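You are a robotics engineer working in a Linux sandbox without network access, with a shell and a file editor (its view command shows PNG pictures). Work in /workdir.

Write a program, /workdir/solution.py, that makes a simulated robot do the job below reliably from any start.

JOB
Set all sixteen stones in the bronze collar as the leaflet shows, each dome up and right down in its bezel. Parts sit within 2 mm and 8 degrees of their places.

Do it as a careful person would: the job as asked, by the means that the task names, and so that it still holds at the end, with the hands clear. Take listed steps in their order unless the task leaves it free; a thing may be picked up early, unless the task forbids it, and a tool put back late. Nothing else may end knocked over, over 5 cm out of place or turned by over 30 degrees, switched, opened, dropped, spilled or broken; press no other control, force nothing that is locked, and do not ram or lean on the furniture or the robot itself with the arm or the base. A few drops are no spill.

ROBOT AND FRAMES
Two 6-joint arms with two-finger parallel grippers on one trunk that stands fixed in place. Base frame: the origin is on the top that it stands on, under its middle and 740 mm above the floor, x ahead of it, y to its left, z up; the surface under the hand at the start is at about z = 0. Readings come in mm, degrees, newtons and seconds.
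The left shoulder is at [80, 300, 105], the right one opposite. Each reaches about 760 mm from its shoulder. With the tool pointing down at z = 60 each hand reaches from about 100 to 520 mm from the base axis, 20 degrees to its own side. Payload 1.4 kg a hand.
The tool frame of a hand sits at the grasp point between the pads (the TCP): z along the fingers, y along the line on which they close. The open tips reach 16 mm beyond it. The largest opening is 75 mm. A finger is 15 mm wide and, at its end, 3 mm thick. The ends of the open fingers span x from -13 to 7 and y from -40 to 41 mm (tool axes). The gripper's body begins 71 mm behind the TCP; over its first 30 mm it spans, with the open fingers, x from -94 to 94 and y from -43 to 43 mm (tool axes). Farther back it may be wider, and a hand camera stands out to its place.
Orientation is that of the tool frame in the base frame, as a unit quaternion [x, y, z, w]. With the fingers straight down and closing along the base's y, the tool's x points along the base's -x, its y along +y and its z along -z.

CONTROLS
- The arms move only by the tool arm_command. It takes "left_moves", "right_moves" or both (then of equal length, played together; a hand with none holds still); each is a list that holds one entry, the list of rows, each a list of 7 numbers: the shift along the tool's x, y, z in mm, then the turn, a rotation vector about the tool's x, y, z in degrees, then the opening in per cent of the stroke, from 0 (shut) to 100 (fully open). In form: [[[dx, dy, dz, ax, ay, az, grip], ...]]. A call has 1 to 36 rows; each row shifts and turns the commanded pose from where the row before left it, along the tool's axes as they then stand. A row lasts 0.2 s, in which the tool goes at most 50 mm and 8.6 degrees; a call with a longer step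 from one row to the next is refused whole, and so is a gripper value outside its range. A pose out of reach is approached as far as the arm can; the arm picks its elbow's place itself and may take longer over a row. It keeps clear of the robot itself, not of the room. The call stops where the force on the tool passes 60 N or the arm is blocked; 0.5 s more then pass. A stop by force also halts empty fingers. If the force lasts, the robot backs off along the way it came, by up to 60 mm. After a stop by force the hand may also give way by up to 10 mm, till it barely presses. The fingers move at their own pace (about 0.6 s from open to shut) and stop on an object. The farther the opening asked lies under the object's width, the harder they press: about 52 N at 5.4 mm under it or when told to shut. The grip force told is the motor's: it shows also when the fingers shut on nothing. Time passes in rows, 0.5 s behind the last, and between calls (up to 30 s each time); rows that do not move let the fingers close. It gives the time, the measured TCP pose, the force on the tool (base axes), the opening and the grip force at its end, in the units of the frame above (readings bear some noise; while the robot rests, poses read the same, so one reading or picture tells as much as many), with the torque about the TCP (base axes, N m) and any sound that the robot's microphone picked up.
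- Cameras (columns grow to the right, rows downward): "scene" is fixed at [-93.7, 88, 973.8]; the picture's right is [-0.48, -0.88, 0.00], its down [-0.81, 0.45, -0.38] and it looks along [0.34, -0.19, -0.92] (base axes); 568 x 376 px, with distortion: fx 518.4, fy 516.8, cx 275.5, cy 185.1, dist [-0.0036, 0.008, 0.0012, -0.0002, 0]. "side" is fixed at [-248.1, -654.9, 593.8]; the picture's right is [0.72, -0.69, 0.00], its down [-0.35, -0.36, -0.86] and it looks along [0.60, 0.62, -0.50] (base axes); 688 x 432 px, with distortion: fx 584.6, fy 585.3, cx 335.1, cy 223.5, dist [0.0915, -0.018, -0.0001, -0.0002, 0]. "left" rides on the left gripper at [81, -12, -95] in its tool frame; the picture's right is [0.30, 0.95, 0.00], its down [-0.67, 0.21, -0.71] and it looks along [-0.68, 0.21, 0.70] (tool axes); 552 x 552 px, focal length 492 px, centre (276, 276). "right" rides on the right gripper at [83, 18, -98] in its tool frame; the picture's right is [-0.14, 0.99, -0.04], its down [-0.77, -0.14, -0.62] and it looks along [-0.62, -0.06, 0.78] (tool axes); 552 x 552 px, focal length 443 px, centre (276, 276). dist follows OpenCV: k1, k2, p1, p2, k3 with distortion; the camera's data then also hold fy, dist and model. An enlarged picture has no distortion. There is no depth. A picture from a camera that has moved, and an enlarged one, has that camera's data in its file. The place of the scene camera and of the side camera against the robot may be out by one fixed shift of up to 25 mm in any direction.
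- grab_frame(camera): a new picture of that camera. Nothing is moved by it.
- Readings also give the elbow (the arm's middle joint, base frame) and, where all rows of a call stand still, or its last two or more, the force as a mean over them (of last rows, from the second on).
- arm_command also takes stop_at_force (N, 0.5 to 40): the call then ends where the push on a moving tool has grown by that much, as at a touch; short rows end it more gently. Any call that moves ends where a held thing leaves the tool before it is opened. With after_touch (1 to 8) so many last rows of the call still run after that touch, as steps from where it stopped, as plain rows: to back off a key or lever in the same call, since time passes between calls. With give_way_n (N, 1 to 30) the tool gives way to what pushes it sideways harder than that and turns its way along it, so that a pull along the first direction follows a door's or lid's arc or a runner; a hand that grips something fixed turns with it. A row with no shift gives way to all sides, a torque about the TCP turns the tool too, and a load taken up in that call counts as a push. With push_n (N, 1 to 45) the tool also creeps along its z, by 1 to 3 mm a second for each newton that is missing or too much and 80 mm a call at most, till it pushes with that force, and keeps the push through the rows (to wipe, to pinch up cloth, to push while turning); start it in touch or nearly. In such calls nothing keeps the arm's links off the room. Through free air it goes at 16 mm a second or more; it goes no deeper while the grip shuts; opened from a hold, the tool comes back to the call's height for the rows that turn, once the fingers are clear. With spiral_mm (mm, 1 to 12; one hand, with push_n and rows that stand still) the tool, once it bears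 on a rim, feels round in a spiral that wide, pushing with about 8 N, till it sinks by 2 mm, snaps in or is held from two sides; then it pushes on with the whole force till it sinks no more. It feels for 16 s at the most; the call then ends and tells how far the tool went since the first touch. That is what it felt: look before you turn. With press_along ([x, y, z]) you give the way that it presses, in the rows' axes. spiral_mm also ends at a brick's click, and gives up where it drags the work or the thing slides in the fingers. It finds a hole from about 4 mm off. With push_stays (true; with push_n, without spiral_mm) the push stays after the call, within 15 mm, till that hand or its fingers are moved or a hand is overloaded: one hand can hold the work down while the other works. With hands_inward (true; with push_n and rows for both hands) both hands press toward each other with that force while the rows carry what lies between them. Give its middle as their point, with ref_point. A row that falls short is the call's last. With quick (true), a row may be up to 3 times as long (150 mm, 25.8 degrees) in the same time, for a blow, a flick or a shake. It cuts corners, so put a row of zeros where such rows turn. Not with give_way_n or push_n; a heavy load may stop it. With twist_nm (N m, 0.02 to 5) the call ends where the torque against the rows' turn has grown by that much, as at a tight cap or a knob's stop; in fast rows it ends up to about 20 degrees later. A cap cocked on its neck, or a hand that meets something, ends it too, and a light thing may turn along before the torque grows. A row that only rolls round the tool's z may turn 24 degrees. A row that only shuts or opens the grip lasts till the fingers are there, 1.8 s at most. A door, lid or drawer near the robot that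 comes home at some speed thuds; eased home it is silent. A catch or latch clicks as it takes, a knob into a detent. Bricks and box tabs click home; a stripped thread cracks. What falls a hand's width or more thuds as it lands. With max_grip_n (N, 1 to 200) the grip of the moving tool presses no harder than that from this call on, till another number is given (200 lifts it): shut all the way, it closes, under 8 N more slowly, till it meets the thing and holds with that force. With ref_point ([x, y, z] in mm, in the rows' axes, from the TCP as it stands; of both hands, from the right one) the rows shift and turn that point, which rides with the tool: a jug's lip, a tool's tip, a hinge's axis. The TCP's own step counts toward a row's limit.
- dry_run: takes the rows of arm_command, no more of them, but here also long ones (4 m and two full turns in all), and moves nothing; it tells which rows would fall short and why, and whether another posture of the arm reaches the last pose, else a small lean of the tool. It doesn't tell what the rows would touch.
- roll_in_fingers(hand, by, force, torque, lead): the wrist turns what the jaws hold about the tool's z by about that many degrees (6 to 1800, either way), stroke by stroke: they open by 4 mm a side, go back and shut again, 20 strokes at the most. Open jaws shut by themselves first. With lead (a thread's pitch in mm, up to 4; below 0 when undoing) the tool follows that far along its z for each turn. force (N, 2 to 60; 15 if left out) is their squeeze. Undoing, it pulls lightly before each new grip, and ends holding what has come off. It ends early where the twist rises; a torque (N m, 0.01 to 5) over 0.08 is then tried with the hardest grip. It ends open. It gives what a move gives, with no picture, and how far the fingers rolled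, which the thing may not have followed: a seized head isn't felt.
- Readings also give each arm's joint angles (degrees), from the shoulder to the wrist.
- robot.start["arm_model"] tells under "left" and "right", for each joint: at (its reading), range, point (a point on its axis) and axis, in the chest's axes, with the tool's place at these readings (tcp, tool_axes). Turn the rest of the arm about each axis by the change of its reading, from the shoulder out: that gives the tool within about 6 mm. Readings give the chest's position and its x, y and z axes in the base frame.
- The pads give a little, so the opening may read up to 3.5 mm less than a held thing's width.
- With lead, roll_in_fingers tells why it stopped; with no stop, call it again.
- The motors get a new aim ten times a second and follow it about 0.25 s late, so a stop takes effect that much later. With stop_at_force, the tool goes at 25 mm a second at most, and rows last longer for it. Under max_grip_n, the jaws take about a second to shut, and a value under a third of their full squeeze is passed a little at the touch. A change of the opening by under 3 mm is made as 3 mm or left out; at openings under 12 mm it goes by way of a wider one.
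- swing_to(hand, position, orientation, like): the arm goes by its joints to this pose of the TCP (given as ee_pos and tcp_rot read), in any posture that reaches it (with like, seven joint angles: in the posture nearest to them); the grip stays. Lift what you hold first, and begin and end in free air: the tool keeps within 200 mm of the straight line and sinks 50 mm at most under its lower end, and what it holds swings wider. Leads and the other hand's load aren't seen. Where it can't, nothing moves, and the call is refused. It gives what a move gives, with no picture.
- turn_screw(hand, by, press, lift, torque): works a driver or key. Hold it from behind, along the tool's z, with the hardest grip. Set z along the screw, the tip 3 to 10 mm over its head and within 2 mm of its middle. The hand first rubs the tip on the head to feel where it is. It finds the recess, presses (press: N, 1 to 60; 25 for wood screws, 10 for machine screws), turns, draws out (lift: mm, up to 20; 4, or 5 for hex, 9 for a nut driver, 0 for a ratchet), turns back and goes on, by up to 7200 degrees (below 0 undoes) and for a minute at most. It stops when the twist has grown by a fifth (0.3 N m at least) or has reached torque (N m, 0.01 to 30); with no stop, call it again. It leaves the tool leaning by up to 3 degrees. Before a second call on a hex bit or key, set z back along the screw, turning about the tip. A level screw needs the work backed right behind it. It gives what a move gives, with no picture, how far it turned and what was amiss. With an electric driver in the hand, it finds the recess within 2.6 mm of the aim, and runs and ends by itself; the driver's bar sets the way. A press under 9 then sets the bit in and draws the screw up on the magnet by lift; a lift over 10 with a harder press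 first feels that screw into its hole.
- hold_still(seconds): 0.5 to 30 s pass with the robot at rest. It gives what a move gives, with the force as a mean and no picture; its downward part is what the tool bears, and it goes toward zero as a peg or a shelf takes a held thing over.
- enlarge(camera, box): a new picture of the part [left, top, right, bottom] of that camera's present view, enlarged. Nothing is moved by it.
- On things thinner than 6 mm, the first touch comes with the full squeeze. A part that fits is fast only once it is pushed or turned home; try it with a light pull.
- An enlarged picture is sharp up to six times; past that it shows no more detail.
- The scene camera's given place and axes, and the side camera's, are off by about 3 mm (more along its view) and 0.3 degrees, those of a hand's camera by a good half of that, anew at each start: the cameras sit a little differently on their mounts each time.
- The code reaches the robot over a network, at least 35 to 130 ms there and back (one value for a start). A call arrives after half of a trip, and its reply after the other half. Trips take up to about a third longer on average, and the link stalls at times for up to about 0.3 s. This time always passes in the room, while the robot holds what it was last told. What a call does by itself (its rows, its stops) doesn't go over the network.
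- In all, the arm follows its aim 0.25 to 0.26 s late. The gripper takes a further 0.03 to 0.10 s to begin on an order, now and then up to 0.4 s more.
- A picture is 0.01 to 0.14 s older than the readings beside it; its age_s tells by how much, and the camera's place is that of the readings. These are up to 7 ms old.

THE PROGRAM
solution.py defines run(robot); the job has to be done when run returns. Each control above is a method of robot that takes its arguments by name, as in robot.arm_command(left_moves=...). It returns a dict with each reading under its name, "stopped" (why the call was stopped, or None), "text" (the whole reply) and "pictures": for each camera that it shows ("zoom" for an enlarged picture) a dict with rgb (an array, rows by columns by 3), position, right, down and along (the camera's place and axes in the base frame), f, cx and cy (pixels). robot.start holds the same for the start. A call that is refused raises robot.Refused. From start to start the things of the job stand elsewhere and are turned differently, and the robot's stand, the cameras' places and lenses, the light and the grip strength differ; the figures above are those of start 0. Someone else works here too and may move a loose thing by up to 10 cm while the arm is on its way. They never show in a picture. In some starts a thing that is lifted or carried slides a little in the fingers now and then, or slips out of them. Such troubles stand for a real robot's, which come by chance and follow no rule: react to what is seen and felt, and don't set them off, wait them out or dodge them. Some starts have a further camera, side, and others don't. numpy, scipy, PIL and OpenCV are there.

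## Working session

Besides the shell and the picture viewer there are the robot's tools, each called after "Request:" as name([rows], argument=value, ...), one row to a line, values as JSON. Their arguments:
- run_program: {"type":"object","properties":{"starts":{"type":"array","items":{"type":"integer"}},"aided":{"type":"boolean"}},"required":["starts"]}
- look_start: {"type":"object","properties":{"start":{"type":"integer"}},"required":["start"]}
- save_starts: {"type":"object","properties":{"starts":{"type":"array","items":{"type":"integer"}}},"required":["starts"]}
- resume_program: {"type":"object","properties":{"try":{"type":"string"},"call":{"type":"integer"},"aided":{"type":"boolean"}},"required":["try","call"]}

Start 0 reads:
clock: 0.0
left_ee_pos: [396.7, 296.3, 116.6]
left_tcp_rot: [0.0, 1.0, -0.003, -0.007]
left_contact_force: [0.3, 0.3, -0.3]
left_wrist_torque: [-0.02, 0.02, 0.02]
left_width: 75.2
left_finger_force: 0.0
left_joint angles: [0.4, 25.1, 0.0, 75.8, 79.8, 89.7, 0.4]
left_elbow: [191.9, 299.0, 344.0]
right_ee_pos: [398.4, -296.2, 121.2]
right_tcp_rot: [0.001, 1.0, 0.003, -0.01]
right_contact_force: [0.0, 0.2, 0.8]
right_wrist_torque: [-0.02, -0.02, 0.0]
right_width: 75.2
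right_finger_force: 0.1
right_joint angles: [0.4, 25.9, 0.0, 73.7, 81.4, 89.6, 0.5]
right_elbow: [195.0, -299.1, 343.1]
chest position: [0.0, 0.1, 105.0]
chest axes: [[1.0, 0.0, 0.0], [0.0, 1.0, 0.0], [0.0, 0.0, 1.0]]
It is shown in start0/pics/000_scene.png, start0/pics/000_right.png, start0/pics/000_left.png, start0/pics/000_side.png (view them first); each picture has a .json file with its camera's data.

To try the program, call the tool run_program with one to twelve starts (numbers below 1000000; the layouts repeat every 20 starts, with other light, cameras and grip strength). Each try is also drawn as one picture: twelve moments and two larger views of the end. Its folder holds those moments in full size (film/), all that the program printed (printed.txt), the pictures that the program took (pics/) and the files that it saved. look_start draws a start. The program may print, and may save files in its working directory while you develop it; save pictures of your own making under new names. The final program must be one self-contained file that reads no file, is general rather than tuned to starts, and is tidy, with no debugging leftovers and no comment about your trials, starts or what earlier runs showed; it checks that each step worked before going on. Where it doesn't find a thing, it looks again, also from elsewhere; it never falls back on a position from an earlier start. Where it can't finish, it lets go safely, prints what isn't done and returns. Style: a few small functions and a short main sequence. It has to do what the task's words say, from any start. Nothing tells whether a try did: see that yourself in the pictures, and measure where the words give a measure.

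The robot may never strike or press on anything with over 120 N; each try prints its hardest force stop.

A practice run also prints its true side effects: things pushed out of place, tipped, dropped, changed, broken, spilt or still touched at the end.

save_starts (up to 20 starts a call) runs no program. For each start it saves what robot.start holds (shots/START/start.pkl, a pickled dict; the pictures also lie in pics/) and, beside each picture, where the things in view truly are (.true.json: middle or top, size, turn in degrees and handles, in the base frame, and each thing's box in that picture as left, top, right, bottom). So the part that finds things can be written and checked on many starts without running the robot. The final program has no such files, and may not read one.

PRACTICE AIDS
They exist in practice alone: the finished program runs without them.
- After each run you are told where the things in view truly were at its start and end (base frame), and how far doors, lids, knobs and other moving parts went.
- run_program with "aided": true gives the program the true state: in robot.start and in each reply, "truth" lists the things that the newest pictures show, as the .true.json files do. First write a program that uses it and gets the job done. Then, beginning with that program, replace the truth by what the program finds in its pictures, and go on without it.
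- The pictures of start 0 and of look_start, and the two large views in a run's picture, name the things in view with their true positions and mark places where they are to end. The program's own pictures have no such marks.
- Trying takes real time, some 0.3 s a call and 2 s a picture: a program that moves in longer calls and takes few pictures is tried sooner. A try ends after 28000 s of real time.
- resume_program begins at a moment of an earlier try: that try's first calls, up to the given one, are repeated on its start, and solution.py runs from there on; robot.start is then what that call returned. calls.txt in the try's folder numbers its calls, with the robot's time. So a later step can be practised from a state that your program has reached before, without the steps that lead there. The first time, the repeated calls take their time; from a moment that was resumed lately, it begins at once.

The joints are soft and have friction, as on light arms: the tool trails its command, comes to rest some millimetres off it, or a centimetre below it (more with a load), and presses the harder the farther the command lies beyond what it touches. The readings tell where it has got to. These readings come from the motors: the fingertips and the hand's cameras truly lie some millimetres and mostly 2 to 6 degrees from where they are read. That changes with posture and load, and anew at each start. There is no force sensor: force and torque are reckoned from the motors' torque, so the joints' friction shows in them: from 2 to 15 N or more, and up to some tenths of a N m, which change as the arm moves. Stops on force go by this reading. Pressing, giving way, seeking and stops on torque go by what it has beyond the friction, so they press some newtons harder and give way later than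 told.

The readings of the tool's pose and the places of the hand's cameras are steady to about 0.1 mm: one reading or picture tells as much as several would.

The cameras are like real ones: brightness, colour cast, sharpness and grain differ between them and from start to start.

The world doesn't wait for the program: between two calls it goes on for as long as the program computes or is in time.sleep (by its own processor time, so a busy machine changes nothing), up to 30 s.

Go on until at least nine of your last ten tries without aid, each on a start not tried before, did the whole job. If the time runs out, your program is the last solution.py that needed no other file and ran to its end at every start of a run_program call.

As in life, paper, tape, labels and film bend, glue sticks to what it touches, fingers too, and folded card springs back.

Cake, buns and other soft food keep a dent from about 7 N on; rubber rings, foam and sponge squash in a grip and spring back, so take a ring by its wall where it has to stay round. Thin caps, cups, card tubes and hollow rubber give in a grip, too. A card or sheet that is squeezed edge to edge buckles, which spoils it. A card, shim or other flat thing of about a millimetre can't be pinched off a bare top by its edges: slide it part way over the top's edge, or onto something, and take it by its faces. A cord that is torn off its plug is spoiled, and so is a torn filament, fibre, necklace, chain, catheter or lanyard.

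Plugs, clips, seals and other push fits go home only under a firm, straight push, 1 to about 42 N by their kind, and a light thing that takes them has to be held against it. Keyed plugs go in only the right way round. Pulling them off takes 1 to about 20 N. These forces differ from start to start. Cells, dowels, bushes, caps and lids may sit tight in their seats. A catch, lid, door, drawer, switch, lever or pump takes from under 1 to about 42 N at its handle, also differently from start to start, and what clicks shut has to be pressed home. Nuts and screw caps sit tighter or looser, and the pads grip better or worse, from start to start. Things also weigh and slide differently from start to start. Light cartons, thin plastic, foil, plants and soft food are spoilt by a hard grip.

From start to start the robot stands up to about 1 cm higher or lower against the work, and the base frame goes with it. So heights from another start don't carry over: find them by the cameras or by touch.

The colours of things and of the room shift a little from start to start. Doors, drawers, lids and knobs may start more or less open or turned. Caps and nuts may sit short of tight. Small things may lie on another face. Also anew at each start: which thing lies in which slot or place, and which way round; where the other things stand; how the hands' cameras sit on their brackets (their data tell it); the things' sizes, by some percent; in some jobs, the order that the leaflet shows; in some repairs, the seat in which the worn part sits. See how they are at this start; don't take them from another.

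```bash
cd /workdir && ls -laR . | head -50 && for f in start0/pics/*.json; do echo $f; cat $f; echo; done; nproc; free -g; python3 -V
```

```text
.:
total 16
drwxr-xr-x  4 agent agent 4096 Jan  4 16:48 .
drwxr-xr-x 22 root  root  4096 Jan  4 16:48 ..
drwxr-xr-x  2 agent agent 4096 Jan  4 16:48 pics
drwxr-xr-x  3 agent agent 4096 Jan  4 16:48 start0

./pics:
total 8
drwxr-xr-x 2 agent agent 4096 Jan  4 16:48 .
drwxr-xr-x 4 agent agent 4096 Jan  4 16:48 ..

./start0:
total 12
drwxr-xr-x 3 agent agent 4096 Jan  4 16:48 .
drwxr-xr-x 4 agent agent 4096 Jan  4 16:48 ..
drwxr-xr-x 2 agent agent 4096 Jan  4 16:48 pics

./start0/pics:
total 1496
drwxr-xr-x 2 agent agent   4096 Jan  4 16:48 .
drwxr-xr-x 3 agent agent   4096 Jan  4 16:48 ..
-rw-r--r-- 1 agent agent    192 Jan  1  1970 000_left.json
-rw-r--r-- 1 agent agent 380672 Jan  1  1970 000_left.png
-rw-r--r-- 1 agent agent    197 Jan  1  1970 000_right.json
-rw-r--r-- 1 agent agent 322778 Jan  1  1970 000_right.png
-rw-r--r-- 1 agent agent    273 Jan  1  1970 000_scene.json
-rw-r--r-- 1 agent agent 338425 Jan  1  1970 000_scene.png
-rw-r--r-- 1 agent agent    275 Jan  1  1970 000_side.json
-rw-r--r-- 1 agent agent 462536 Jan  1  1970 000_side.png
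start0/pics/000_left.json
{"position": [315.5, 285.2, 212.5], "right": [-0.2988, 0.9543, -0.0001], "down": [0.6815, 0.2135, 0.7], "along": [0.668, 0.2092, -0.7141], "f": 491.5, "cx": 276.0, "cy": 276.0, "age_s": 0.029}
start0/pics/000_right.json
{"position": [316.6, -277.9, 221.5], "right": [0.1481, 0.9881, 0.0414], "down": [0.7833, -0.1428, 0.6051], "along": [0.6038, -0.0572, -0.7951], "f": 443.0, "cx": 276.0, "cy": 276.0, "age_s": 0.039}
start0/pics/000_scene.json
{"position": [-93.7, 88.0, 973.8], "right": [-0.4832, -0.8755, 0.0], "down": [-0.8084, 0.4462, -0.3839], "along": [0.3361, -0.1855, -0.9234], "f": 518.4, "cx": 275.5, "cy": 185.1, "fy": 516.8, "dist": [-0.0036, 0.008, 0.0012, -0.0002, 0], "model": "radial", "age_s": 0.065}
start0/pics/000_side.json
{"position": [-248.1, -654.9, 593.8], "right": [0.7191, -0.6949, 0.0], "down": [-0.3487, -0.3608, -0.865], "along": [0.6011, 0.6221, -0.5018], "f": 584.6, "cx": 335.1, "cy": 223.5, "fy": 585.3, "dist": [0.0915, -0.018, -0.0001, -0.0002, 0], "model": "radial", "age_s": 0.121}
2
               total        used        free      shared  buff/cache   available
Mem:               3           0           3           0           0           3
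Swap:              0           0           0
Python 3.13.15
```

View /workdir/start0/pics/000_scene.png

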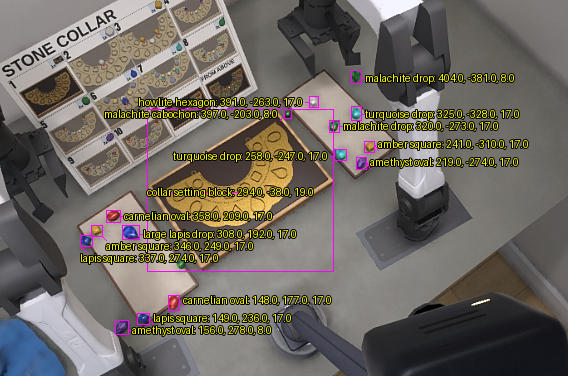

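View /workdir/start0/pics/000_right.png

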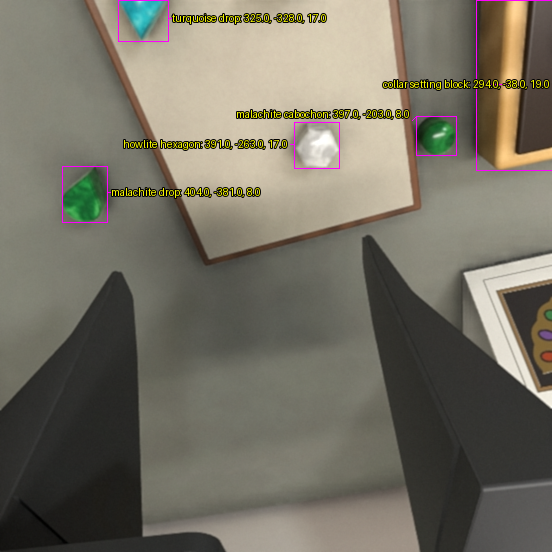

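View /workdir/start0/pics/000_left.png

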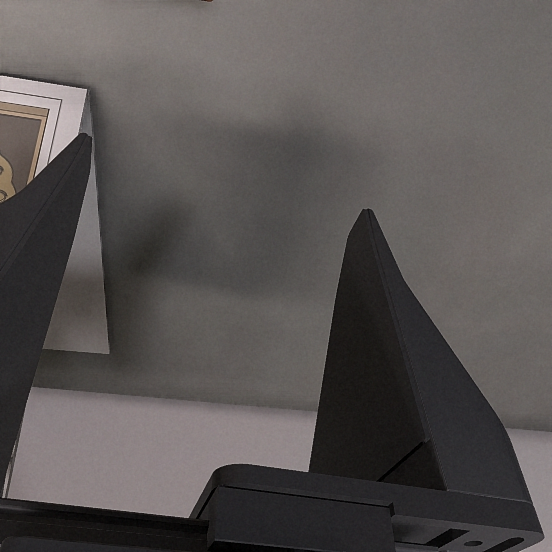

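View /workdir/start0/pics/000_side.png

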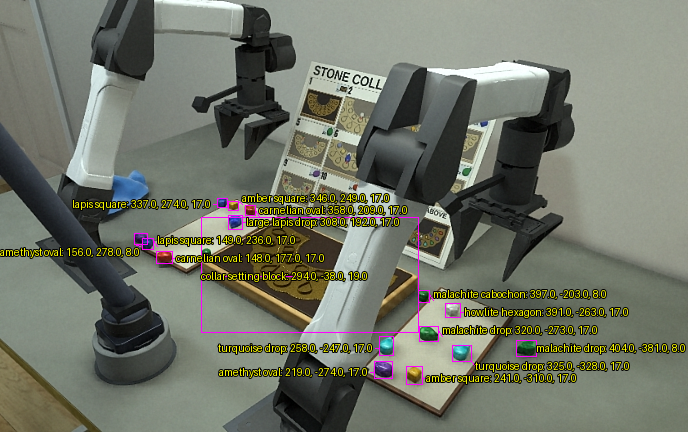

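Request:
save_starts(starts=[0,1,2,3,4,5,6,7,8,9,10,11,12,13,14,15,16,17,18,19])

```text
shots/0: start.pkl, pics/000_scene.true.json, pics/000_right.true.json, pics/000_left.true.json, pics/000_side.true.json
shots/1: start.pkl, pics/000_scene.true.json, pics/000_right.true.json, pics/000_left.true.json, pics/000_side.true.json
shots/2: start.pkl, pics/000_scene.true.json, pics/000_right.true.json, pics/000_left.true.json, pics/000_side.true.json
shots/3: start.pkl, pics/000_scene.true.json, pics/000_right.true.json, pics/000_left.true.json, pics/000_side.true.json
shots/4: start.pkl, pics/000_scene.true.json, pics/000_right.true.json, pics/000_left.true.json, pics/000_side.true.json
shots/5: start.pkl, pics/000_scene.true.json, pics/000_right.true.json, pics/000_left.true.json, pics/000_side.true.json
shots/6: start.pkl, pics/000_scene.true.json, pics/000_right.true.json, pics/000_left.true.json, pics/000_side.true.json
shots/7: start.pkl, pics/000_scene.true.json, pics/000_right.true.json, pics/000_left.true.json, pics/000_side.true.json
shots/8: start.pkl, pics/000_scene.true.json, pics/000_right.true.json, pics/000_left.true.json, pics/000_side.true.json
shots/9: start.pkl, pics/000_scene.true.json, pics/000_right.true.json, pics/000_left.true.json, pics/000_side.true.json
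shots/10: start.pkl, pics/000_scene.true.json, pics/000_right.true.json, pics/000_left.true.json, pics/000_side.true.json
shots/11: start.pkl, pics/000_scene.true.json, pics/000_right.true.json, pics/000_left.true.json, pics/000_side.true.json
shots/12: start.pkl, pics/000_scene.true.json, pics/000_right.true.json, pics/000_left.true.json, pics/000_side.true.json
shots/13: start.pkl, pics/000_scene.true.json, pics/000_right.true.json, pics/000_left.true.json, pics/000_side.true.json
shots/14: start.pkl, pics/000_scene.true.json, pics/000_right.true.json, pics/000_left.true.json, pics/000_side.true.json
shots/15: start.pkl, pics/000_scene.true.json, pics/000_right.true.json, pics/000_left.true.json, pics/000_side.true.json
shots/16: start.pkl, pics/000_scene.true.json, pics/000_right.true.json, pics/000_left.true.json, pics/000_side.true.json
shots/17: start.pkl, pics/000_scene.true.json, pics/000_right.true.json, pics/000_left.true.json, pics/000_side.true.json
shots/18: start.pkl, pics/000_scene.true.json, pics/000_right.true.json, pics/000_left.true.json, pics/000_side.true.json
shots/19: start.pkl, pics/000_scene.true.json, pics/000_right.true.json, pics/000_left.true.json, pics/000_side.true.json
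```

```bash
cd /workdir && ls -R shots/0 shots/1; cat shots/0/pics/000_scene.true.json; echo; python3 -c "
import pickle
d=pickle.load(open('shots/0/start.pkl','rb'))
for k,v in d.items():
    if k=='pictures':
        for c,p in v.items(): print(c,{a:(b if a!='rgb' else b.shape) for a,b in p.items()})
    else: print(k,v)
"; pip list 2>/dev/null
```

```text
shots/0:
pics
start.pkl

shots/0/pics:
000_left.json
000_left.png
000_left.true.json
000_right.json
000_right.png
000_right.true.json
000_scene.json
000_scene.png
000_scene.true.json
000_side.json
000_side.png
000_side.true.json

shots/1:
pics
start.pkl

shots/1/pics:
000_left.json
000_left.png
000_left.true.json
000_right.json
000_right.png
000_right.true.json
000_scene.json
000_scene.png
000_scene.true.json
000_side.json
000_side.png
000_side.true.json
{"time_s": 0.0, "things": [{"name": "collar setting block", "centre": [294.0, -38.0, 19.0], "size": [310.0, 203.0, 38.0], "yaw": -84.0, "tilt": 0, "foot_top_z": [0.0, 38.0], "box": [147, 109, 333, 271]}, {"name": "carnelian oval", "centre": [148.0, 177.0, 17.0], "size": [17.0, 25.0, 16.0], "yaw": -125.0, "tilt": 0, "foot_top_z": [9.0, 25.0], "box": [168, 295, 179, 310]}, {"name": "amethyst oval", "centre": [219.0, -274.0, 17.0], "size": [17.0, 25.0, 16.0], "yaw": -155.0, "tilt": 0, "foot_top_z": [9.0, 25.0], "box": [356, 157, 366, 169]}, {"name": "malachite drop", "centre": [404.0, -381.0, 8.0], "size": [19.0, 28.0, 16.0], "yaw": -120.0, "tilt": 180, "foot_top_z": [0.0, 16.0], "box": [351, 70, 361, 83]}, {"name": "turquoise drop", "centre": [258.0, -247.0, 17.0], "size": [19.0, 28.0, 16.0], "yaw": -69.0, "tilt": 0, "foot_top_z": [9.0, 25.0], "box": [334, 149, 346, 160]}, {"name": "large lapis drop", "centre": [308.0, 192.0, 17.0], "size": [24.0, 34.0, 16.0], "yaw":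 122.0, "tilt": 0, "foot_top_z": [9.0, 25.0], "box": [122, 225, 139, 239]}, {"name": "turquoise drop", "centre": [325.0, -328.0, 17.0], "size": [19.0, 28.0, 16.0], "yaw": -104.0, "tilt": 0, "foot_top_z": [9.0, 25.0], "box": [351, 106, 361, 120]}, {"name": "malachite drop", "centre": [320.0, -273.0, 17.0], "size": [19.0, 28.0, 16.0], "yaw": -162.0, "tilt": 0, "foot_top_z": [9.0, 25.0], "box": [329, 120, 339, 132]}, {"name": "amethyst oval", "centre": [156.0, 278.0, 8.0], "size": [17.0, 25.0, 16.0], "yaw": -154.0, "tilt": 0, "foot_top_z": [0.0, 16.0], "box": [115, 320, 128, 334]}, {"name": "carnelian oval", "centre": [358.0, 209.0, 17.0], "size": [17.0, 25.0, 16.0], "yaw": 5.0, "tilt": 0, "foot_top_z": [9.0, 25.0], "box": [106, 210, 120, 222]}, {"name": "malachite cabochon", "centre": [397.0, -203.0, 8.0], "size": [16.0, 16.0, 16.0], "yaw": 86.0, "tilt": 0, "foot_top_z": [0.0, 16.0], "box": [284, 109, 291, 118]}, {"name": "lapis square", "centre": [149.0, 236.0, 17.0], "size": [15.0, 15.0, 16.0], "yaw": 130.0, "tilt": 0, "foot_top_z": [9.0, 25.0], "box": [137, 313, 149, 324]}, {"name": "amber square", "centre": [241.0, -310.0, 17.0], "size": [15.0, 15.0, 16.0], "yaw": 94.0, "tilt": 0, "foot_top_z": [9.0, 25.0], "box": [364, 141, 374, 152]}, {"name": "howlite hexagon", "centre": [391.0, -263.0, 17.0], "size": [20.0, 18.0, 16.0], "yaw": 80.0, "tilt": 0, "foot_top_z": [9.0, 25.0], "box": [309, 96, 318, 107]}, {"name": "amber square", "centre": [346.0, 249.0, 17.0], "size": [15.0, 15.0, 16.0], "yaw": -178.0, "tilt": 0, "foot_top_z": [9.0, 25.0], "box": [91, 225, 102, 236]}, {"name": "lapis square", "centre": [337.0, 274.0, 17.0], "size": [15.0, 15.0, 16.0], "yaw": -46.0, "tilt": 0, "foot_top_z": [9.0, 25.0], "box": [80, 235, 92, 246]}]}
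stopped None
text clock: 0.0
left_ee_pos: [396.7, 296.3, 116.6]
left_tcp_rot: [0.0, 1.0, -0.003, -0.007]
left_contact_force: [0.3, 0.3, -0.3]
left_wrist_torque: [-0.02, 0.02, 0.02]
left_width: 75.2
left_finger_force: 0.0
left_joint angles: [0.4, 25.1, 0.0, 75.8, 79.8, 89.7, 0.4]
left_elbow: [191.9, 299.0, 344.0]
right_ee_pos: [398.4, -296.2, 121.2]
right_tcp_rot: [0.001, 1.0, 0.003, -0.01]
right_contact_force: [0.0, 0.2, 0.8]
right_wrist_torque: [-0.02, -0.02, 0.0]
right_width: 75.2
right_finger_force: 0.1
right_joint angles: [0.4, 25.9, 0.0, 73.7, 81.4, 89.6, 0.5]
right_elbow: [195.0, -299.1, 343.1]
chest position: [0.0, 0.1, 105.0]
chest axes: [[1.0, 0.0, 0.0], [0.0, 1.0, 0.0], [0.0, 0.0, 1.0]]
clock 0.0
left_ee_pos [396.7, 296.3, 116.6]
left_tcp_rot [0.0, 1.0, -0.003, -0.007]
left_contact_force [0.3, 0.3, -0.3]
left_wrist_torque [-0.02, 0.02, 0.02]
left_width 75.2
left_finger_force 0.0
left_joint angles [0.4, 25.1, 0.0, 75.8, 79.8, 89.7, 0.4]
left_elbow [191.9, 299.0, 344.0]
right_ee_pos [398.4, -296.2, 121.2]
right_tcp_rot [0.001, 1.0, 0.003, -0.01]
right_contact_force [0.0, 0.2, 0.8]
right_wrist_torque [-0.02, -0.02, 0.0]
right_width 75.2
right_finger_force 0.1
right_joint angles [0.4, 25.9, 0.0, 73.7, 81.4, 89.6, 0.5]
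right_elbow [195.0, -299.1, 343.1]
chest position [0.0, 0.1, 105.0]
chest axes [[1.0, 0.0, 0.0], [0.0, 1.0, 0.0], [0.0, 0.0, 1.0]]
scene {'position': array([-93.7,  88. , 973.8]), 'right': array([-0.4832, -0.8755,  0.    ]), 'down': array([-0.8084,  0.4462, -0.3839]), 'along': array([ 0.3361, -0.1855, -0.9234]), 'f': 518.4, 'cx': 275.5, 'cy': 185.1, 'fy': 516.8, 'dist': array([-0.0036,  0.008 ,  0.0012, -0.0002,  0.    ]), 'model': 'radial', 'age_s': 0.065, 'rgb': (376, 568, 3)}
right {'position': array([ 316.6, -277.9,  221.5]), 'right': array([0.1481, 0.9881, 0.0414]), 'down': array([ 0.7833, -0.1428,  0.6051]), 'along': array([ 0.6038, -0.0572, -0.7951]), 'f': 443.0, 'cx': 276.0, 'cy': 276.0, 'age_s': 0.039, 'rgb': (552, 552, 3)}
left {'position': array([315.5, 285.2, 212.5]), 'right': array([-2.988e-01,  9.543e-01, -1.000e-04]), 'down': array([0.6815, 0.2135, 0.7   ]), 'along': array([ 0.668 ,  0.2092, -0.7141]), 'f': 491.5, 'cx': 276.0, 'cy': 276.0, 'age_s': 0.029, 'rgb': (552, 552, 3)}
side {'position': array([-248.1, -654.9,  593.8]), 'right': array([ 0.7191, -0.6949,  0.    ]), 'down': array([-0.3487, -0.3608, -0.865 ]), 'along': array([ 0.6011,  0.6221, -0.5018]), 'f': 584.6, 'cx': 335.1, 'cy': 223.5, 'fy': 585.3, 'dist': array([ 0.0915, -0.018 , -0.0001, -0.0002,  0.    ]), 'model': 'radial', 'age_s': 0.121, 'rgb': (432, 688, 3)}
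arm_model {'left': {'at': [0.43, 25.14, 0.01, 75.85, 79.83, 89.72, 0.41], 'range': [[-148.0, 173.0], [-88.0, 118.0], [0.0, 0.0], [2.0, 175.0], [-88.0, 88.0], [2.0, 178.0], [-118.0, 118.0]], 'point': [[60.0, 300.0, -40.9], [80.0, 299.8, 0.0], [80.0, 299.8, 0.0], [192.1, 299.0, 239.0], [444.1, 297.1, 251.3], [482.5, 296.8, 176.7], [442.5, 296.9, 142.0]], 'axis': [[0.0, 0.0, -1.0], [0.0076, 1.0, 0.0], [0.0, 0.0, 0.0], [0.0076, 1.0, 0.0], [0.0076, 1.0, 0.0], [0.9999, -0.0076, -0.0141], [0.0142, 0.0048, 0.9999]], 'slides': [False, False, False, False, False, False, False], 'tcp': [396.7, 296.3, 11.6], 'tool_axes': [[-0.9999, 0.0005, 0.0142], [0.0004, 1.0, -0.0048], [-0.0142, -0.0048, -0.9999]]}, 'right': {'at': [0.44, 25.91, 0.0, 73.71, 81.43, 89.65, 0.51], 'range': [[-148.0, 173.0], [-88.0, 118.0], [0.0, 0.0], [2.0, 175.0], [-88.0, 88.0], [2.0, 178.0], [-118.0, 118.0]], 'point': [[60.0, -300.0, -40.9], [80.0, -299.8, 0.0], [80.0, -299.8, 0.0], [195.3, -298.9, 237.5], [446.9, -297.0, 255.7], [485.1, -296.7, 181.0], [444.9, -296.8, 146.4]], 'axis': [[0.0, 0.0, 1.0], [-0.0077, 1.0, 0.0], [0.0, 0.0, 0.0], [-0.0077, 1.0, 0.0], [-0.0077, 1.0, 0.0], [-0.9998, -0.0077, 0.0183], [-0.0184, 0.006, -0.9998]], 'slides': [False, False, False, False, False, False, False], 'tcp': [398.5, -296.0, 16.3], 'tool_axes': [[-0.9998, 0.0012, 0.0184], [0.0013, 1.0, 0.006], [-0.0184, 0.006, -0.9998]]}}
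```

```bash
cd /workdir && mkdir -p dev out && python3 -c "
import cv2,numpy,scipy,PIL;print(cv2.__version__,numpy.__version__,scipy.__version__,PIL.__version__)
import importlib
for m in ['matplotlib','sklearn','skimage','torch','numba']:
    try: importlib.import_module(m);print(m,'ok')
    except Exception as e: print(m,'no')
import pickle,json
import numpy as np
ims=[]
for s in range(20):
    d=pickle.load(open(f'shots/{s}/start.pkl','rb'))
    print(s,{c:(p['rgb'].shape[:2],p['position'].tolist(),p['f']) for c,p in d['pictures'].items()})
    t=json.load(open(f'shots/{s}/pics/000_scene.true.json'))['things']
    print('   ',t[0],len(t),[(x['name'],x['tilt']) for x in t if x['tilt']!=0])
    im=d['pictures']['scene']['rgb'][:,:,::-1]
    ims.append(cv2.resize(im,(568,376)))
for k in range(0,20,6):
    sub=(ims[k:k+6]+[ims[0]*0]*6)[:6]
    cv2.imwrite(f'out/scenes{k}.png',np.vstack([np.hstack(sub[i:i+2]) for i in (0,2,4)]))
"; which gcc g++
```

```text
4.12.0 2.3.5 1.16.1 12.3.0
matplotlib no
sklearn no
skimage no
torch no
numba no
0 {'scene': ((376, 568), [-93.7, 88.0, 973.8], 518.4), 'right': ((552, 552), [316.6, -277.9, 221.5], 443.0), 'left': ((552, 552), [315.5, 285.2, 212.5], 491.5), 'side': ((432, 688), [-248.1, -654.9, 593.8], 584.6)}
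    {'name': 'collar setting block', 'centre': [294.0, -38.0, 19.0], 'size': [310.0, 203.0, 38.0], 'yaw': -84.0, 'tilt': 0, 'foot_top_z': [0.0, 38.0], 'box': [147, 109, 333, 271]} 16 [('malachite drop', 180)]
1 {'scene': ((376, 568), [63.5, 60.8, 991.0], 517.9), 'right': ((552, 552), [316.0, -284.6, 221.3], 522.5), 'left': ((552, 552), [318.1, 280.6, 215.8], 535.1), 'side': ((432, 688), [360.7, -524.5, 842.1], 525.5)}
    {'name': 'collar setting block', 'centre': [284.0, -57.0, 16.0], 'size': [280.0, 183.0, 35.0], 'yaw': 8.0, 'tilt': 0, 'foot_top_z': [-1.0, 33.0], 'box': [170, 98, 341, 262]} 16 [('amethyst oval', 36), ('turquoise drop', 90), ('malachite drop', 31)]
2 {'scene': ((376, 568), [359.6, -22.1, 1052.4], 478.1), 'right': ((552, 552), [319.0, -284.8, 224.1], 542.9), 'left': ((552, 552), [315.2, 284.5, 221.7], 478.2), 'side': ((432, 688), [-101.4, 403.3, 866.1], 578.8)}
    {'name': 'collar setting block', 'centre': [306.0, -99.0, 14.0], 'size': [290.0, 190.0, 36.0], 'yaw': -91.0, 'tilt': 0, 'foot_top_z': [-4.0, 32.0], 'box': [177, 152, 337, 292]} 16 []
3 {'scene': ((376, 568), [-88.5, -11.1, 998.8], 503.1), 'right': ((552, 552), [321.5, -279.0, 219.1], 448.0), 'left': ((552, 552), [317.6, 276.0, 213.9], 486.3), 'side': ((432, 688), [-128.0, -582.6, 755.1], 577.7)}
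    {'name': 'collar setting block', 'centre': [323.0, -13.0, 11.0], 'size': [307.0, 201.0, 38.0], 'yaw': -87.0, 'tilt': 0, 'foot_top_z': [-8.0, 30.0], 'box': [239, 127, 393, 232]} 16 [('amber square', 90), ('howlite hexagon', 90)]
4 {'scene': ((376, 568), [-172.1, 548.1, 746.2], 518.4), 'right': ((552, 552), [319.8, -282.3, 230.1], 533.5), 'left': ((552, 552), [315.1, 280.0, 223.6], 472.3), 'side': ((432, 688), [-473.1, 883.6, 1357.5], 602.3)}
    {'name': 'collar setting block', 'centre': [299.0, 58.0, 8.0], 'size': [270.0, 177.0, 33.0], 'yaw': -178.0, 'tilt': 0, 'foot_top_z': [-9.0, 25.0], 'box': [270, 164, 393, 293]} 16 []
5 {'scene': ((376, 568), [280.5, -567.8, 807.9], 391.5), 'right': ((552, 552), [316.2, -278.6, 223.7], 549.2), 'left': ((552, 552), [321.9, 287.8, 212.8], 511.5), 'side': ((432, 688), [-75.8, 10.5, 968.6], 498.4)}
    {'name': 'collar setting block', 'centre': [318.0, -28.0, 16.0], 'size': [278.0, 182.0, 34.0], 'yaw': -86.0, 'tilt': 0, 'foot_top_z': [-1.0, 33.0], 'box': [300, 158, 384, 268]} 16 []
6 {'scene': ((376, 568), [0.4, -35.6, 992.1], 479.8), 'right': ((552, 552), [317.6, -282.9, 220.7], 552.7), 'left': ((552, 552), [320.9, 285.8, 213.9], 492.9), 'side': ((432, 688), [-133.4, -584.0, 648.5], 582.3)}
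    {'name': 'collar setting block', 'centre': [287.0, -12.0, 13.0], 'size': [308.0, 202.0, 38.0], 'yaw': 171.0, 'tilt': 0, 'foot_top_z': [-6.0, 32.0], 'box': [219, 93, 340, 248]} 16 []
7 {'scene': ((376, 568), [253.4, 776.1, 326.5], 528.8), 'right': ((552, 552), [316.3, -283.4, 220.8], 479.0), 'left': ((552, 552), [321.1, 281.7, 206.4], 542.4), 'side': ((432, 688), [-255.3, -661.1, 1141.7], 573.1)}
    {'name': 'collar setting block', 'centre': [317.0, -124.0, 14.0], 'size': [269.0, 176.0, 33.0], 'yaw': -97.0, 'tilt': 0, 'foot_top_z': [-2.0, 31.0], 'box': [108, 202, 238, 266]} 16 [('lapis square', 90)]
8 {'scene': ((376, 568), [-31.4, 155.5, 951.3], 488.7), 'right': ((552, 552), [320.7, -276.9, 221.2], 514.5), 'left': ((552, 552), [314.2, 278.4, 217.4], 463.3), 'side': ((432, 688), [-206.5, -527.8, 739.9], 469.7)}
    {'name': 'collar setting block', 'centre': [296.0, -102.0, 17.0], 'size': [311.0, 204.0, 39.0], 'yaw': -90.0, 'tilt': 0, 'foot_top_z': [-3.0, 36.0], 'box': [162, 99, 338, 262]} 16 [('amber square', 180)]
9 {'scene': ((376, 568), [-201.1, -631.3, 645.7], 439.3), 'right': ((552, 552), [320.1, -276.2, 220.3], 468.0), 'left': ((552, 552), [310.6, 282.7, 216.8], 477.2), 'side': ((432, 688), [-328.5, 1893.9, 725.2], 584.6)}
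    {'name': 'collar setting block', 'centre': [298.0, -95.0, 13.0], 'size': [269.0, 176.0, 33.0], 'yaw': -96.0, 'tilt': 0, 'foot_top_z': [-4.0, 29.0], 'box': [228, 156, 364, 249]} 16 [('large lapis drop', 39), ('lapis square', 90), ('lapis square', 90)]
10 {'scene': ((376, 568), [116.5, 819.5, 340.7], 523.6), 'right': ((552, 552), [322.2, -285.8, 220.5], 480.0), 'left': ((552, 552), [316.1, 281.4, 216.9], 501.2), 'side': ((432, 688), [-5.0, -548.8, 772.1], 504.7)}
    {'name': 'collar setting block', 'centre': [287.0, -47.0, 9.0], 'size': [287.0, 188.0, 36.0], 'yaw': 7.0, 'tilt': 0, 'foot_top_z': [-9.0, 27.0], 'box': [193, 190, 369, 241]} 16 [('malachite drop', 90)]
11 {'scene': ((376, 568), [-96.8, -57.1, 956.8], 406.1), 'right': ((552, 552), [320.1, -279.2, 224.6], 487.2), 'left': ((552, 552), [321.5, 276.4, 214.5], 456.1), 'side': ((432, 688), [-8.3, 597.9, 740.8], 474.6)}
    {'name': 'collar setting block', 'centre': [251.0, -7.0, 16.0], 'size': [294.0, 192.0, 36.0], 'yaw': -97.0, 'tilt': 0, 'foot_top_z': [-2.0, 34.0], 'box': [232, 125, 369, 230]} 16 [('carnelian oval', 140), ('malachite cabochon', 90)]
12 {'scene': ((376, 568), [82.6, 33.5, 1019.4], 428.0), 'right': ((552, 552), [319.9, -286.3, 219.8], 514.4), 'left': ((552, 552), [317.2, 277.3, 202.5], 498.3), 'side': ((432, 688), [37.0, 678.5, 661.9], 478.0)}
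    {'name': 'collar setting block', 'centre': [292.0, 29.0, 16.0], 'size': [312.0, 205.0, 39.0], 'yaw': -11.0, 'tilt': 0, 'foot_top_z': [-4.0, 35.0], 'box': [203, 104, 307, 247]} 16 [('carnelian oval', 35)]
13 {'scene': ((376, 568), [97.5, 25.2, 1010.5], 512.0), 'right': ((552, 552), [320.6, -285.9, 222.0], 479.5), 'left': ((552, 552), [315.2, 284.6, 221.6], 536.5), 'side': ((432, 688), [-199.4, 574.0, 629.0], 484.4)}
    {'name': 'collar setting block', 'centre': [290.0, 23.0, 11.0], 'size': [271.0, 178.0, 34.0], 'yaw': 165.0, 'tilt': 0, 'foot_top_z': [-5.0, 28.0], 'box': [242, 124, 377, 284]} 16 [('lapis square', 90)]
14 {'scene': ((376, 568), [321.4, 781.4, 321.8], 517.6), 'right': ((552, 552), [321.3, -277.8, 220.9], 463.3), 'left': ((552, 552), [313.5, 278.2, 216.6], 450.7), 'side': ((432, 688), [70.8, -484.3, 863.2], 454.3)}
    {'name': 'collar setting block', 'centre': [277.0, -41.0, 15.0], 'size': [272.0, 178.0, 34.0], 'yaw': 8.0, 'tilt': 0, 'foot_top_z': [-2.0, 32.0], 'box': [183, 214, 358, 275]} 16 []
15 {'scene': ((376, 568), [-87.6, -14.3, 963.8], 439.9), 'right': ((552, 552), [313.3, -276.8, 225.0], 525.7), 'left': ((552, 552), [319.4, 287.1, 217.1], 439.7), 'side': ((432, 688), [327.1, -554.3, 840.0], 454.5)}
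    {'name': 'collar setting block', 'centre': [265.0, -23.0, 13.0], 'size': [308.0, 202.0, 38.0], 'yaw': -3.0, 'tilt': 0, 'foot_top_z': [-7.0, 32.0], 'box': [225, 122, 326, 261]} 16 [('turquoise drop', 33)]
16 {'scene': ((376, 568), [-60.5, 119.9, 971.6], 486.5), 'right': ((552, 552), [316.1, -276.8, 224.5], 549.8), 'left': ((552, 552), [324.8, 276.5, 213.9], 538.3), 'side': ((432, 688), [-86.5, -589.1, 792.2], 477.6)}
    {'name': 'collar setting block', 'centre': [266.0, -109.0, 13.0], 'size': [279.0, 183.0, 35.0], 'yaw': -102.0, 'tilt': 0, 'foot_top_z': [-4.0, 30.0], 'box': [224, 120, 377, 234]} 16 [('large lapis drop', 27), ('lapis square', 180), ('lapis square', 90)]
17 {'scene': ((376, 568), [-79.4, 42.8, 977.9], 455.6), 'right': ((552, 552), [313.9, -281.6, 224.9], 469.4), 'left': ((552, 552), [318.8, 286.8, 217.8], 453.0), 'side': ((432, 688), [398.7, -584.8, 812.1], 408.7)}
    {'name': 'collar setting block', 'centre': [266.0, -5.0, 10.0], 'size': [307.0, 201.0, 38.0], 'yaw': -176.0, 'tilt': 0, 'foot_top_z': [-9.0, 29.0], 'box': [173, 102, 307, 257]} 16 [('malachite cabochon', 90), ('lapis square', 90)]
18 {'scene': ((376, 568), [147.8, 800.6, 340.0], 508.2), 'right': ((552, 552), [319.6, -275.1, 219.0], 525.7), 'left': ((552, 552), [316.0, 285.8, 216.5], 492.1), 'side': ((432, 688), [-23.3, -516.4, 908.7], 482.1)}
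    {'name': 'collar setting block', 'centre': [267.0, -90.0, 16.0], 'size': [273.0, 179.0, 34.0], 'yaw': -88.0, 'tilt': 0, 'foot_top_z': [-1.0, 33.0], 'box': [193, 192, 304, 255]} 16 [('turquoise drop', 138)]
19 {'scene': ((376, 568), [179.7, 758.9, 336.8], 523.6), 'right': ((552, 552), [319.9, -282.9, 220.5], 462.5), 'left': ((552, 552), [316.5, 281.8, 215.2], 539.4), 'side': ((432, 688), [25.5, 28.9, 968.0], 568.8)}
    {'name': 'collar setting block', 'centre': [291.0, -63.0, 10.0], 'size': [292.0, 191.0, 36.0], 'yaw': -90.0, 'tilt': 0, 'foot_top_z': [-8.0, 28.0], 'box': [212, 188, 349, 270]} 16 []which: no gcc in (/usr/local/sbin:/usr/local/bin:/usr/sbin:/usr/bin:/sbin:/bin)
which: no g++ in (/usr/local/sbin:/usr/local/bin:/usr/sbin:/usr/bin:/sbin:/bin)
```

View /workdir/out/scenes0.png

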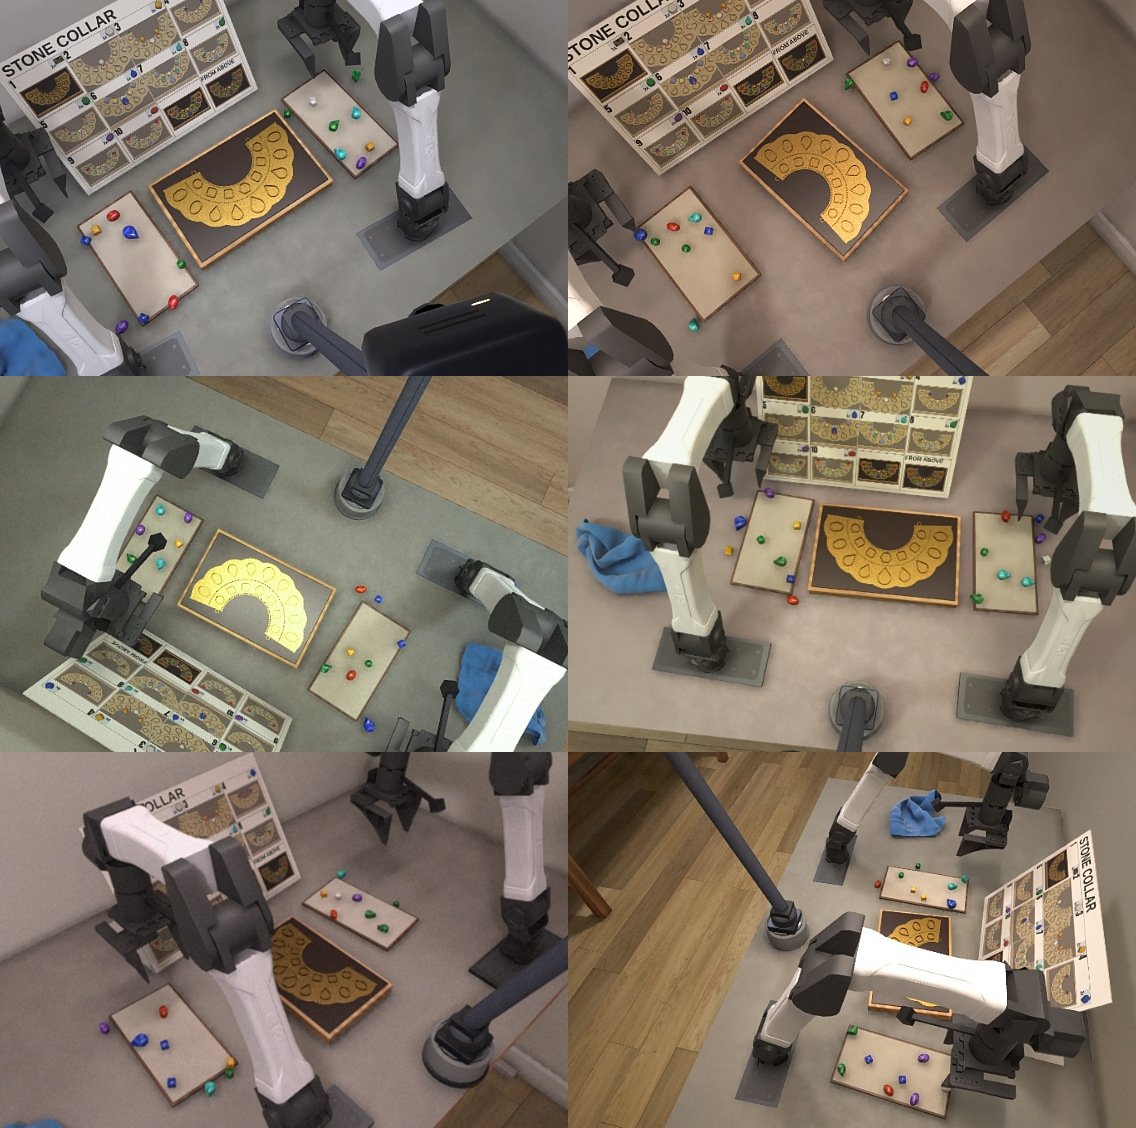

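View /workdir/out/scenes6.png

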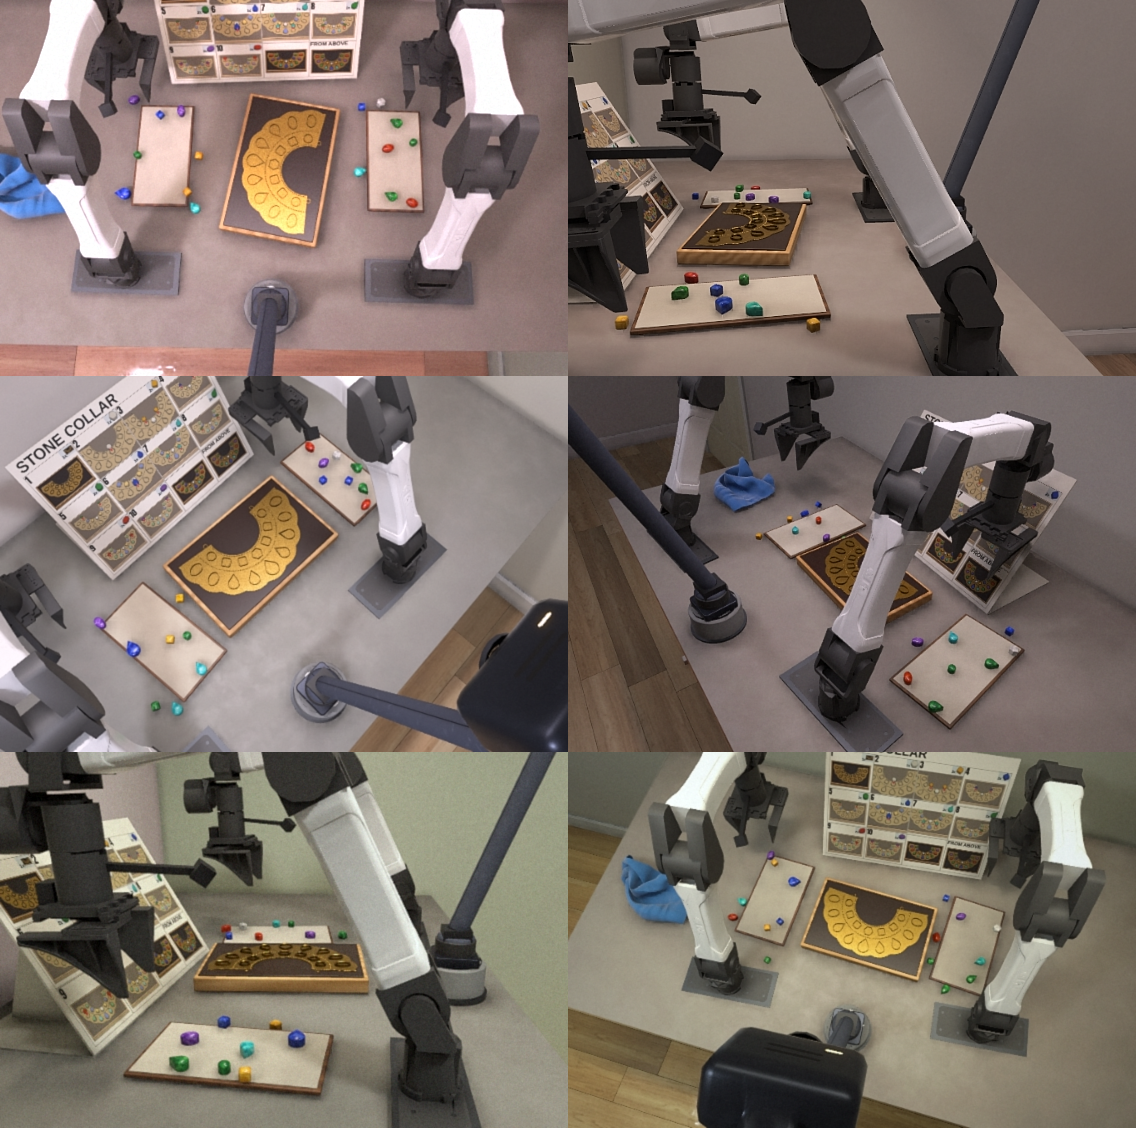

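View /workdir/out/scenes12.png

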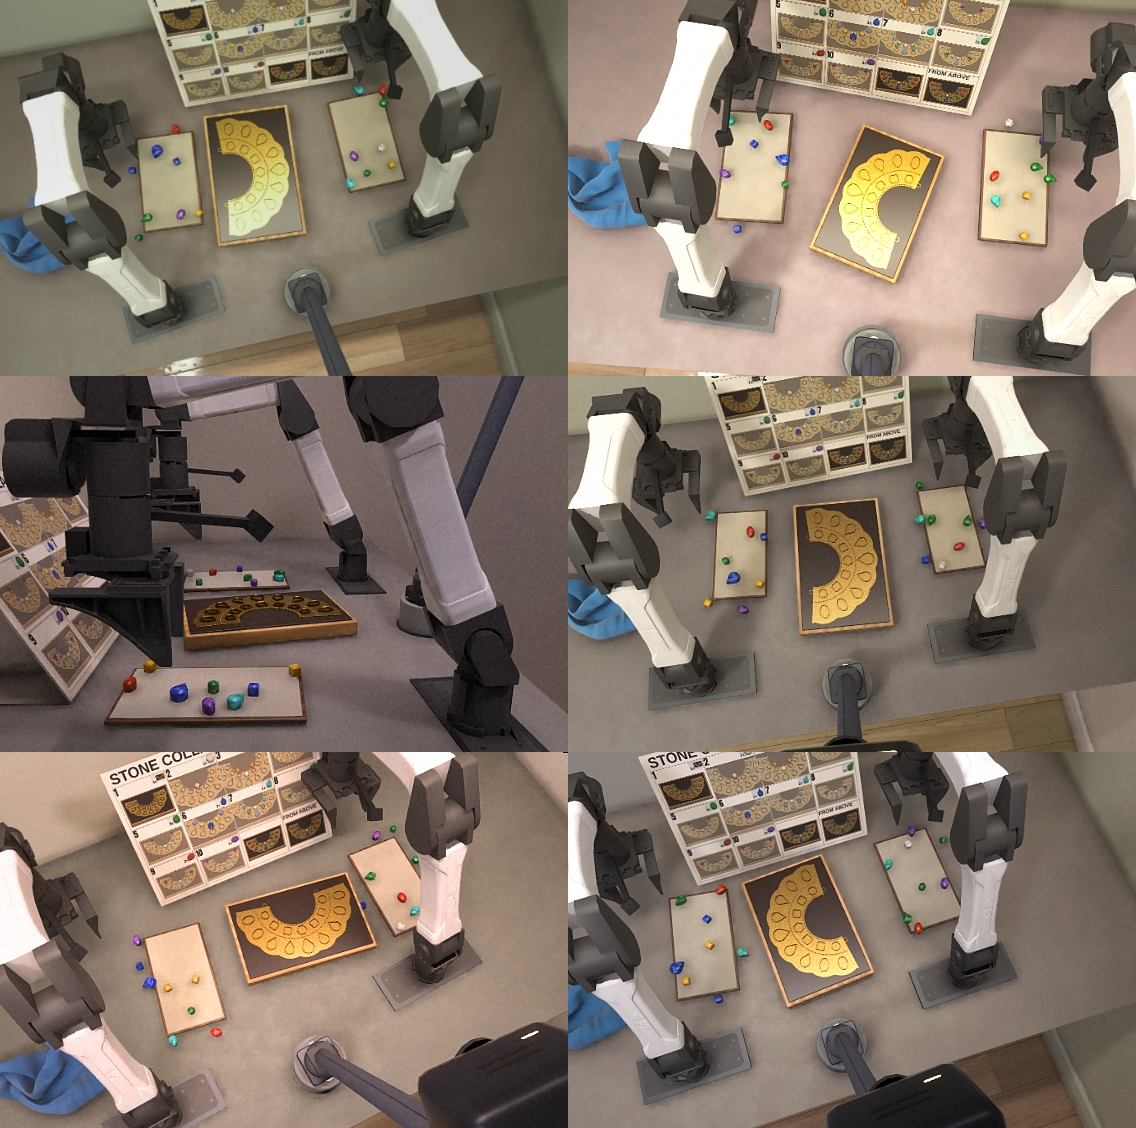

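```bash
cd /workdir && cat > solution.py <<'EOF'
import numpy as np, pickle, os, time
def run(robot):
    print(os.getcwd(), [m for m in dir(robot) if not m.startswith('_')])
    for t in robot.start.get('truth', []): print(t)
    for box in ([0,0,270,200],[150,50,260,140],[50,100,160,200],[10,50,120,150],[70,10,180,110],[130,0,240,90],[147,109,333,271],[280,60,400,180],[70,180,200,340]):
        r = robot.enlarge(camera='scene', box=box)
        print(r['text'][:300], {k:{a:(b if a!='rgb' else b.shape) for a,b in p.items()} for k,p in r['pictures'].items()})
    r = robot.enlarge(camera='side', box=[360,280,480,400])
    r = robot.enlarge(camera='right', box=[280,100,372,192])
    r = robot.enlarge(camera='right', box=[40,150,132,242])
    r = robot.enlarge(camera='right', box=[0,0,552,552])
    print(r.keys(), r['text'][:300], {k:{a:(b if a!='rgb' else b.shape) for a,b in p.items()} for k,p in r['pictures'].items()})
EOF
```

```text
(no output)
```

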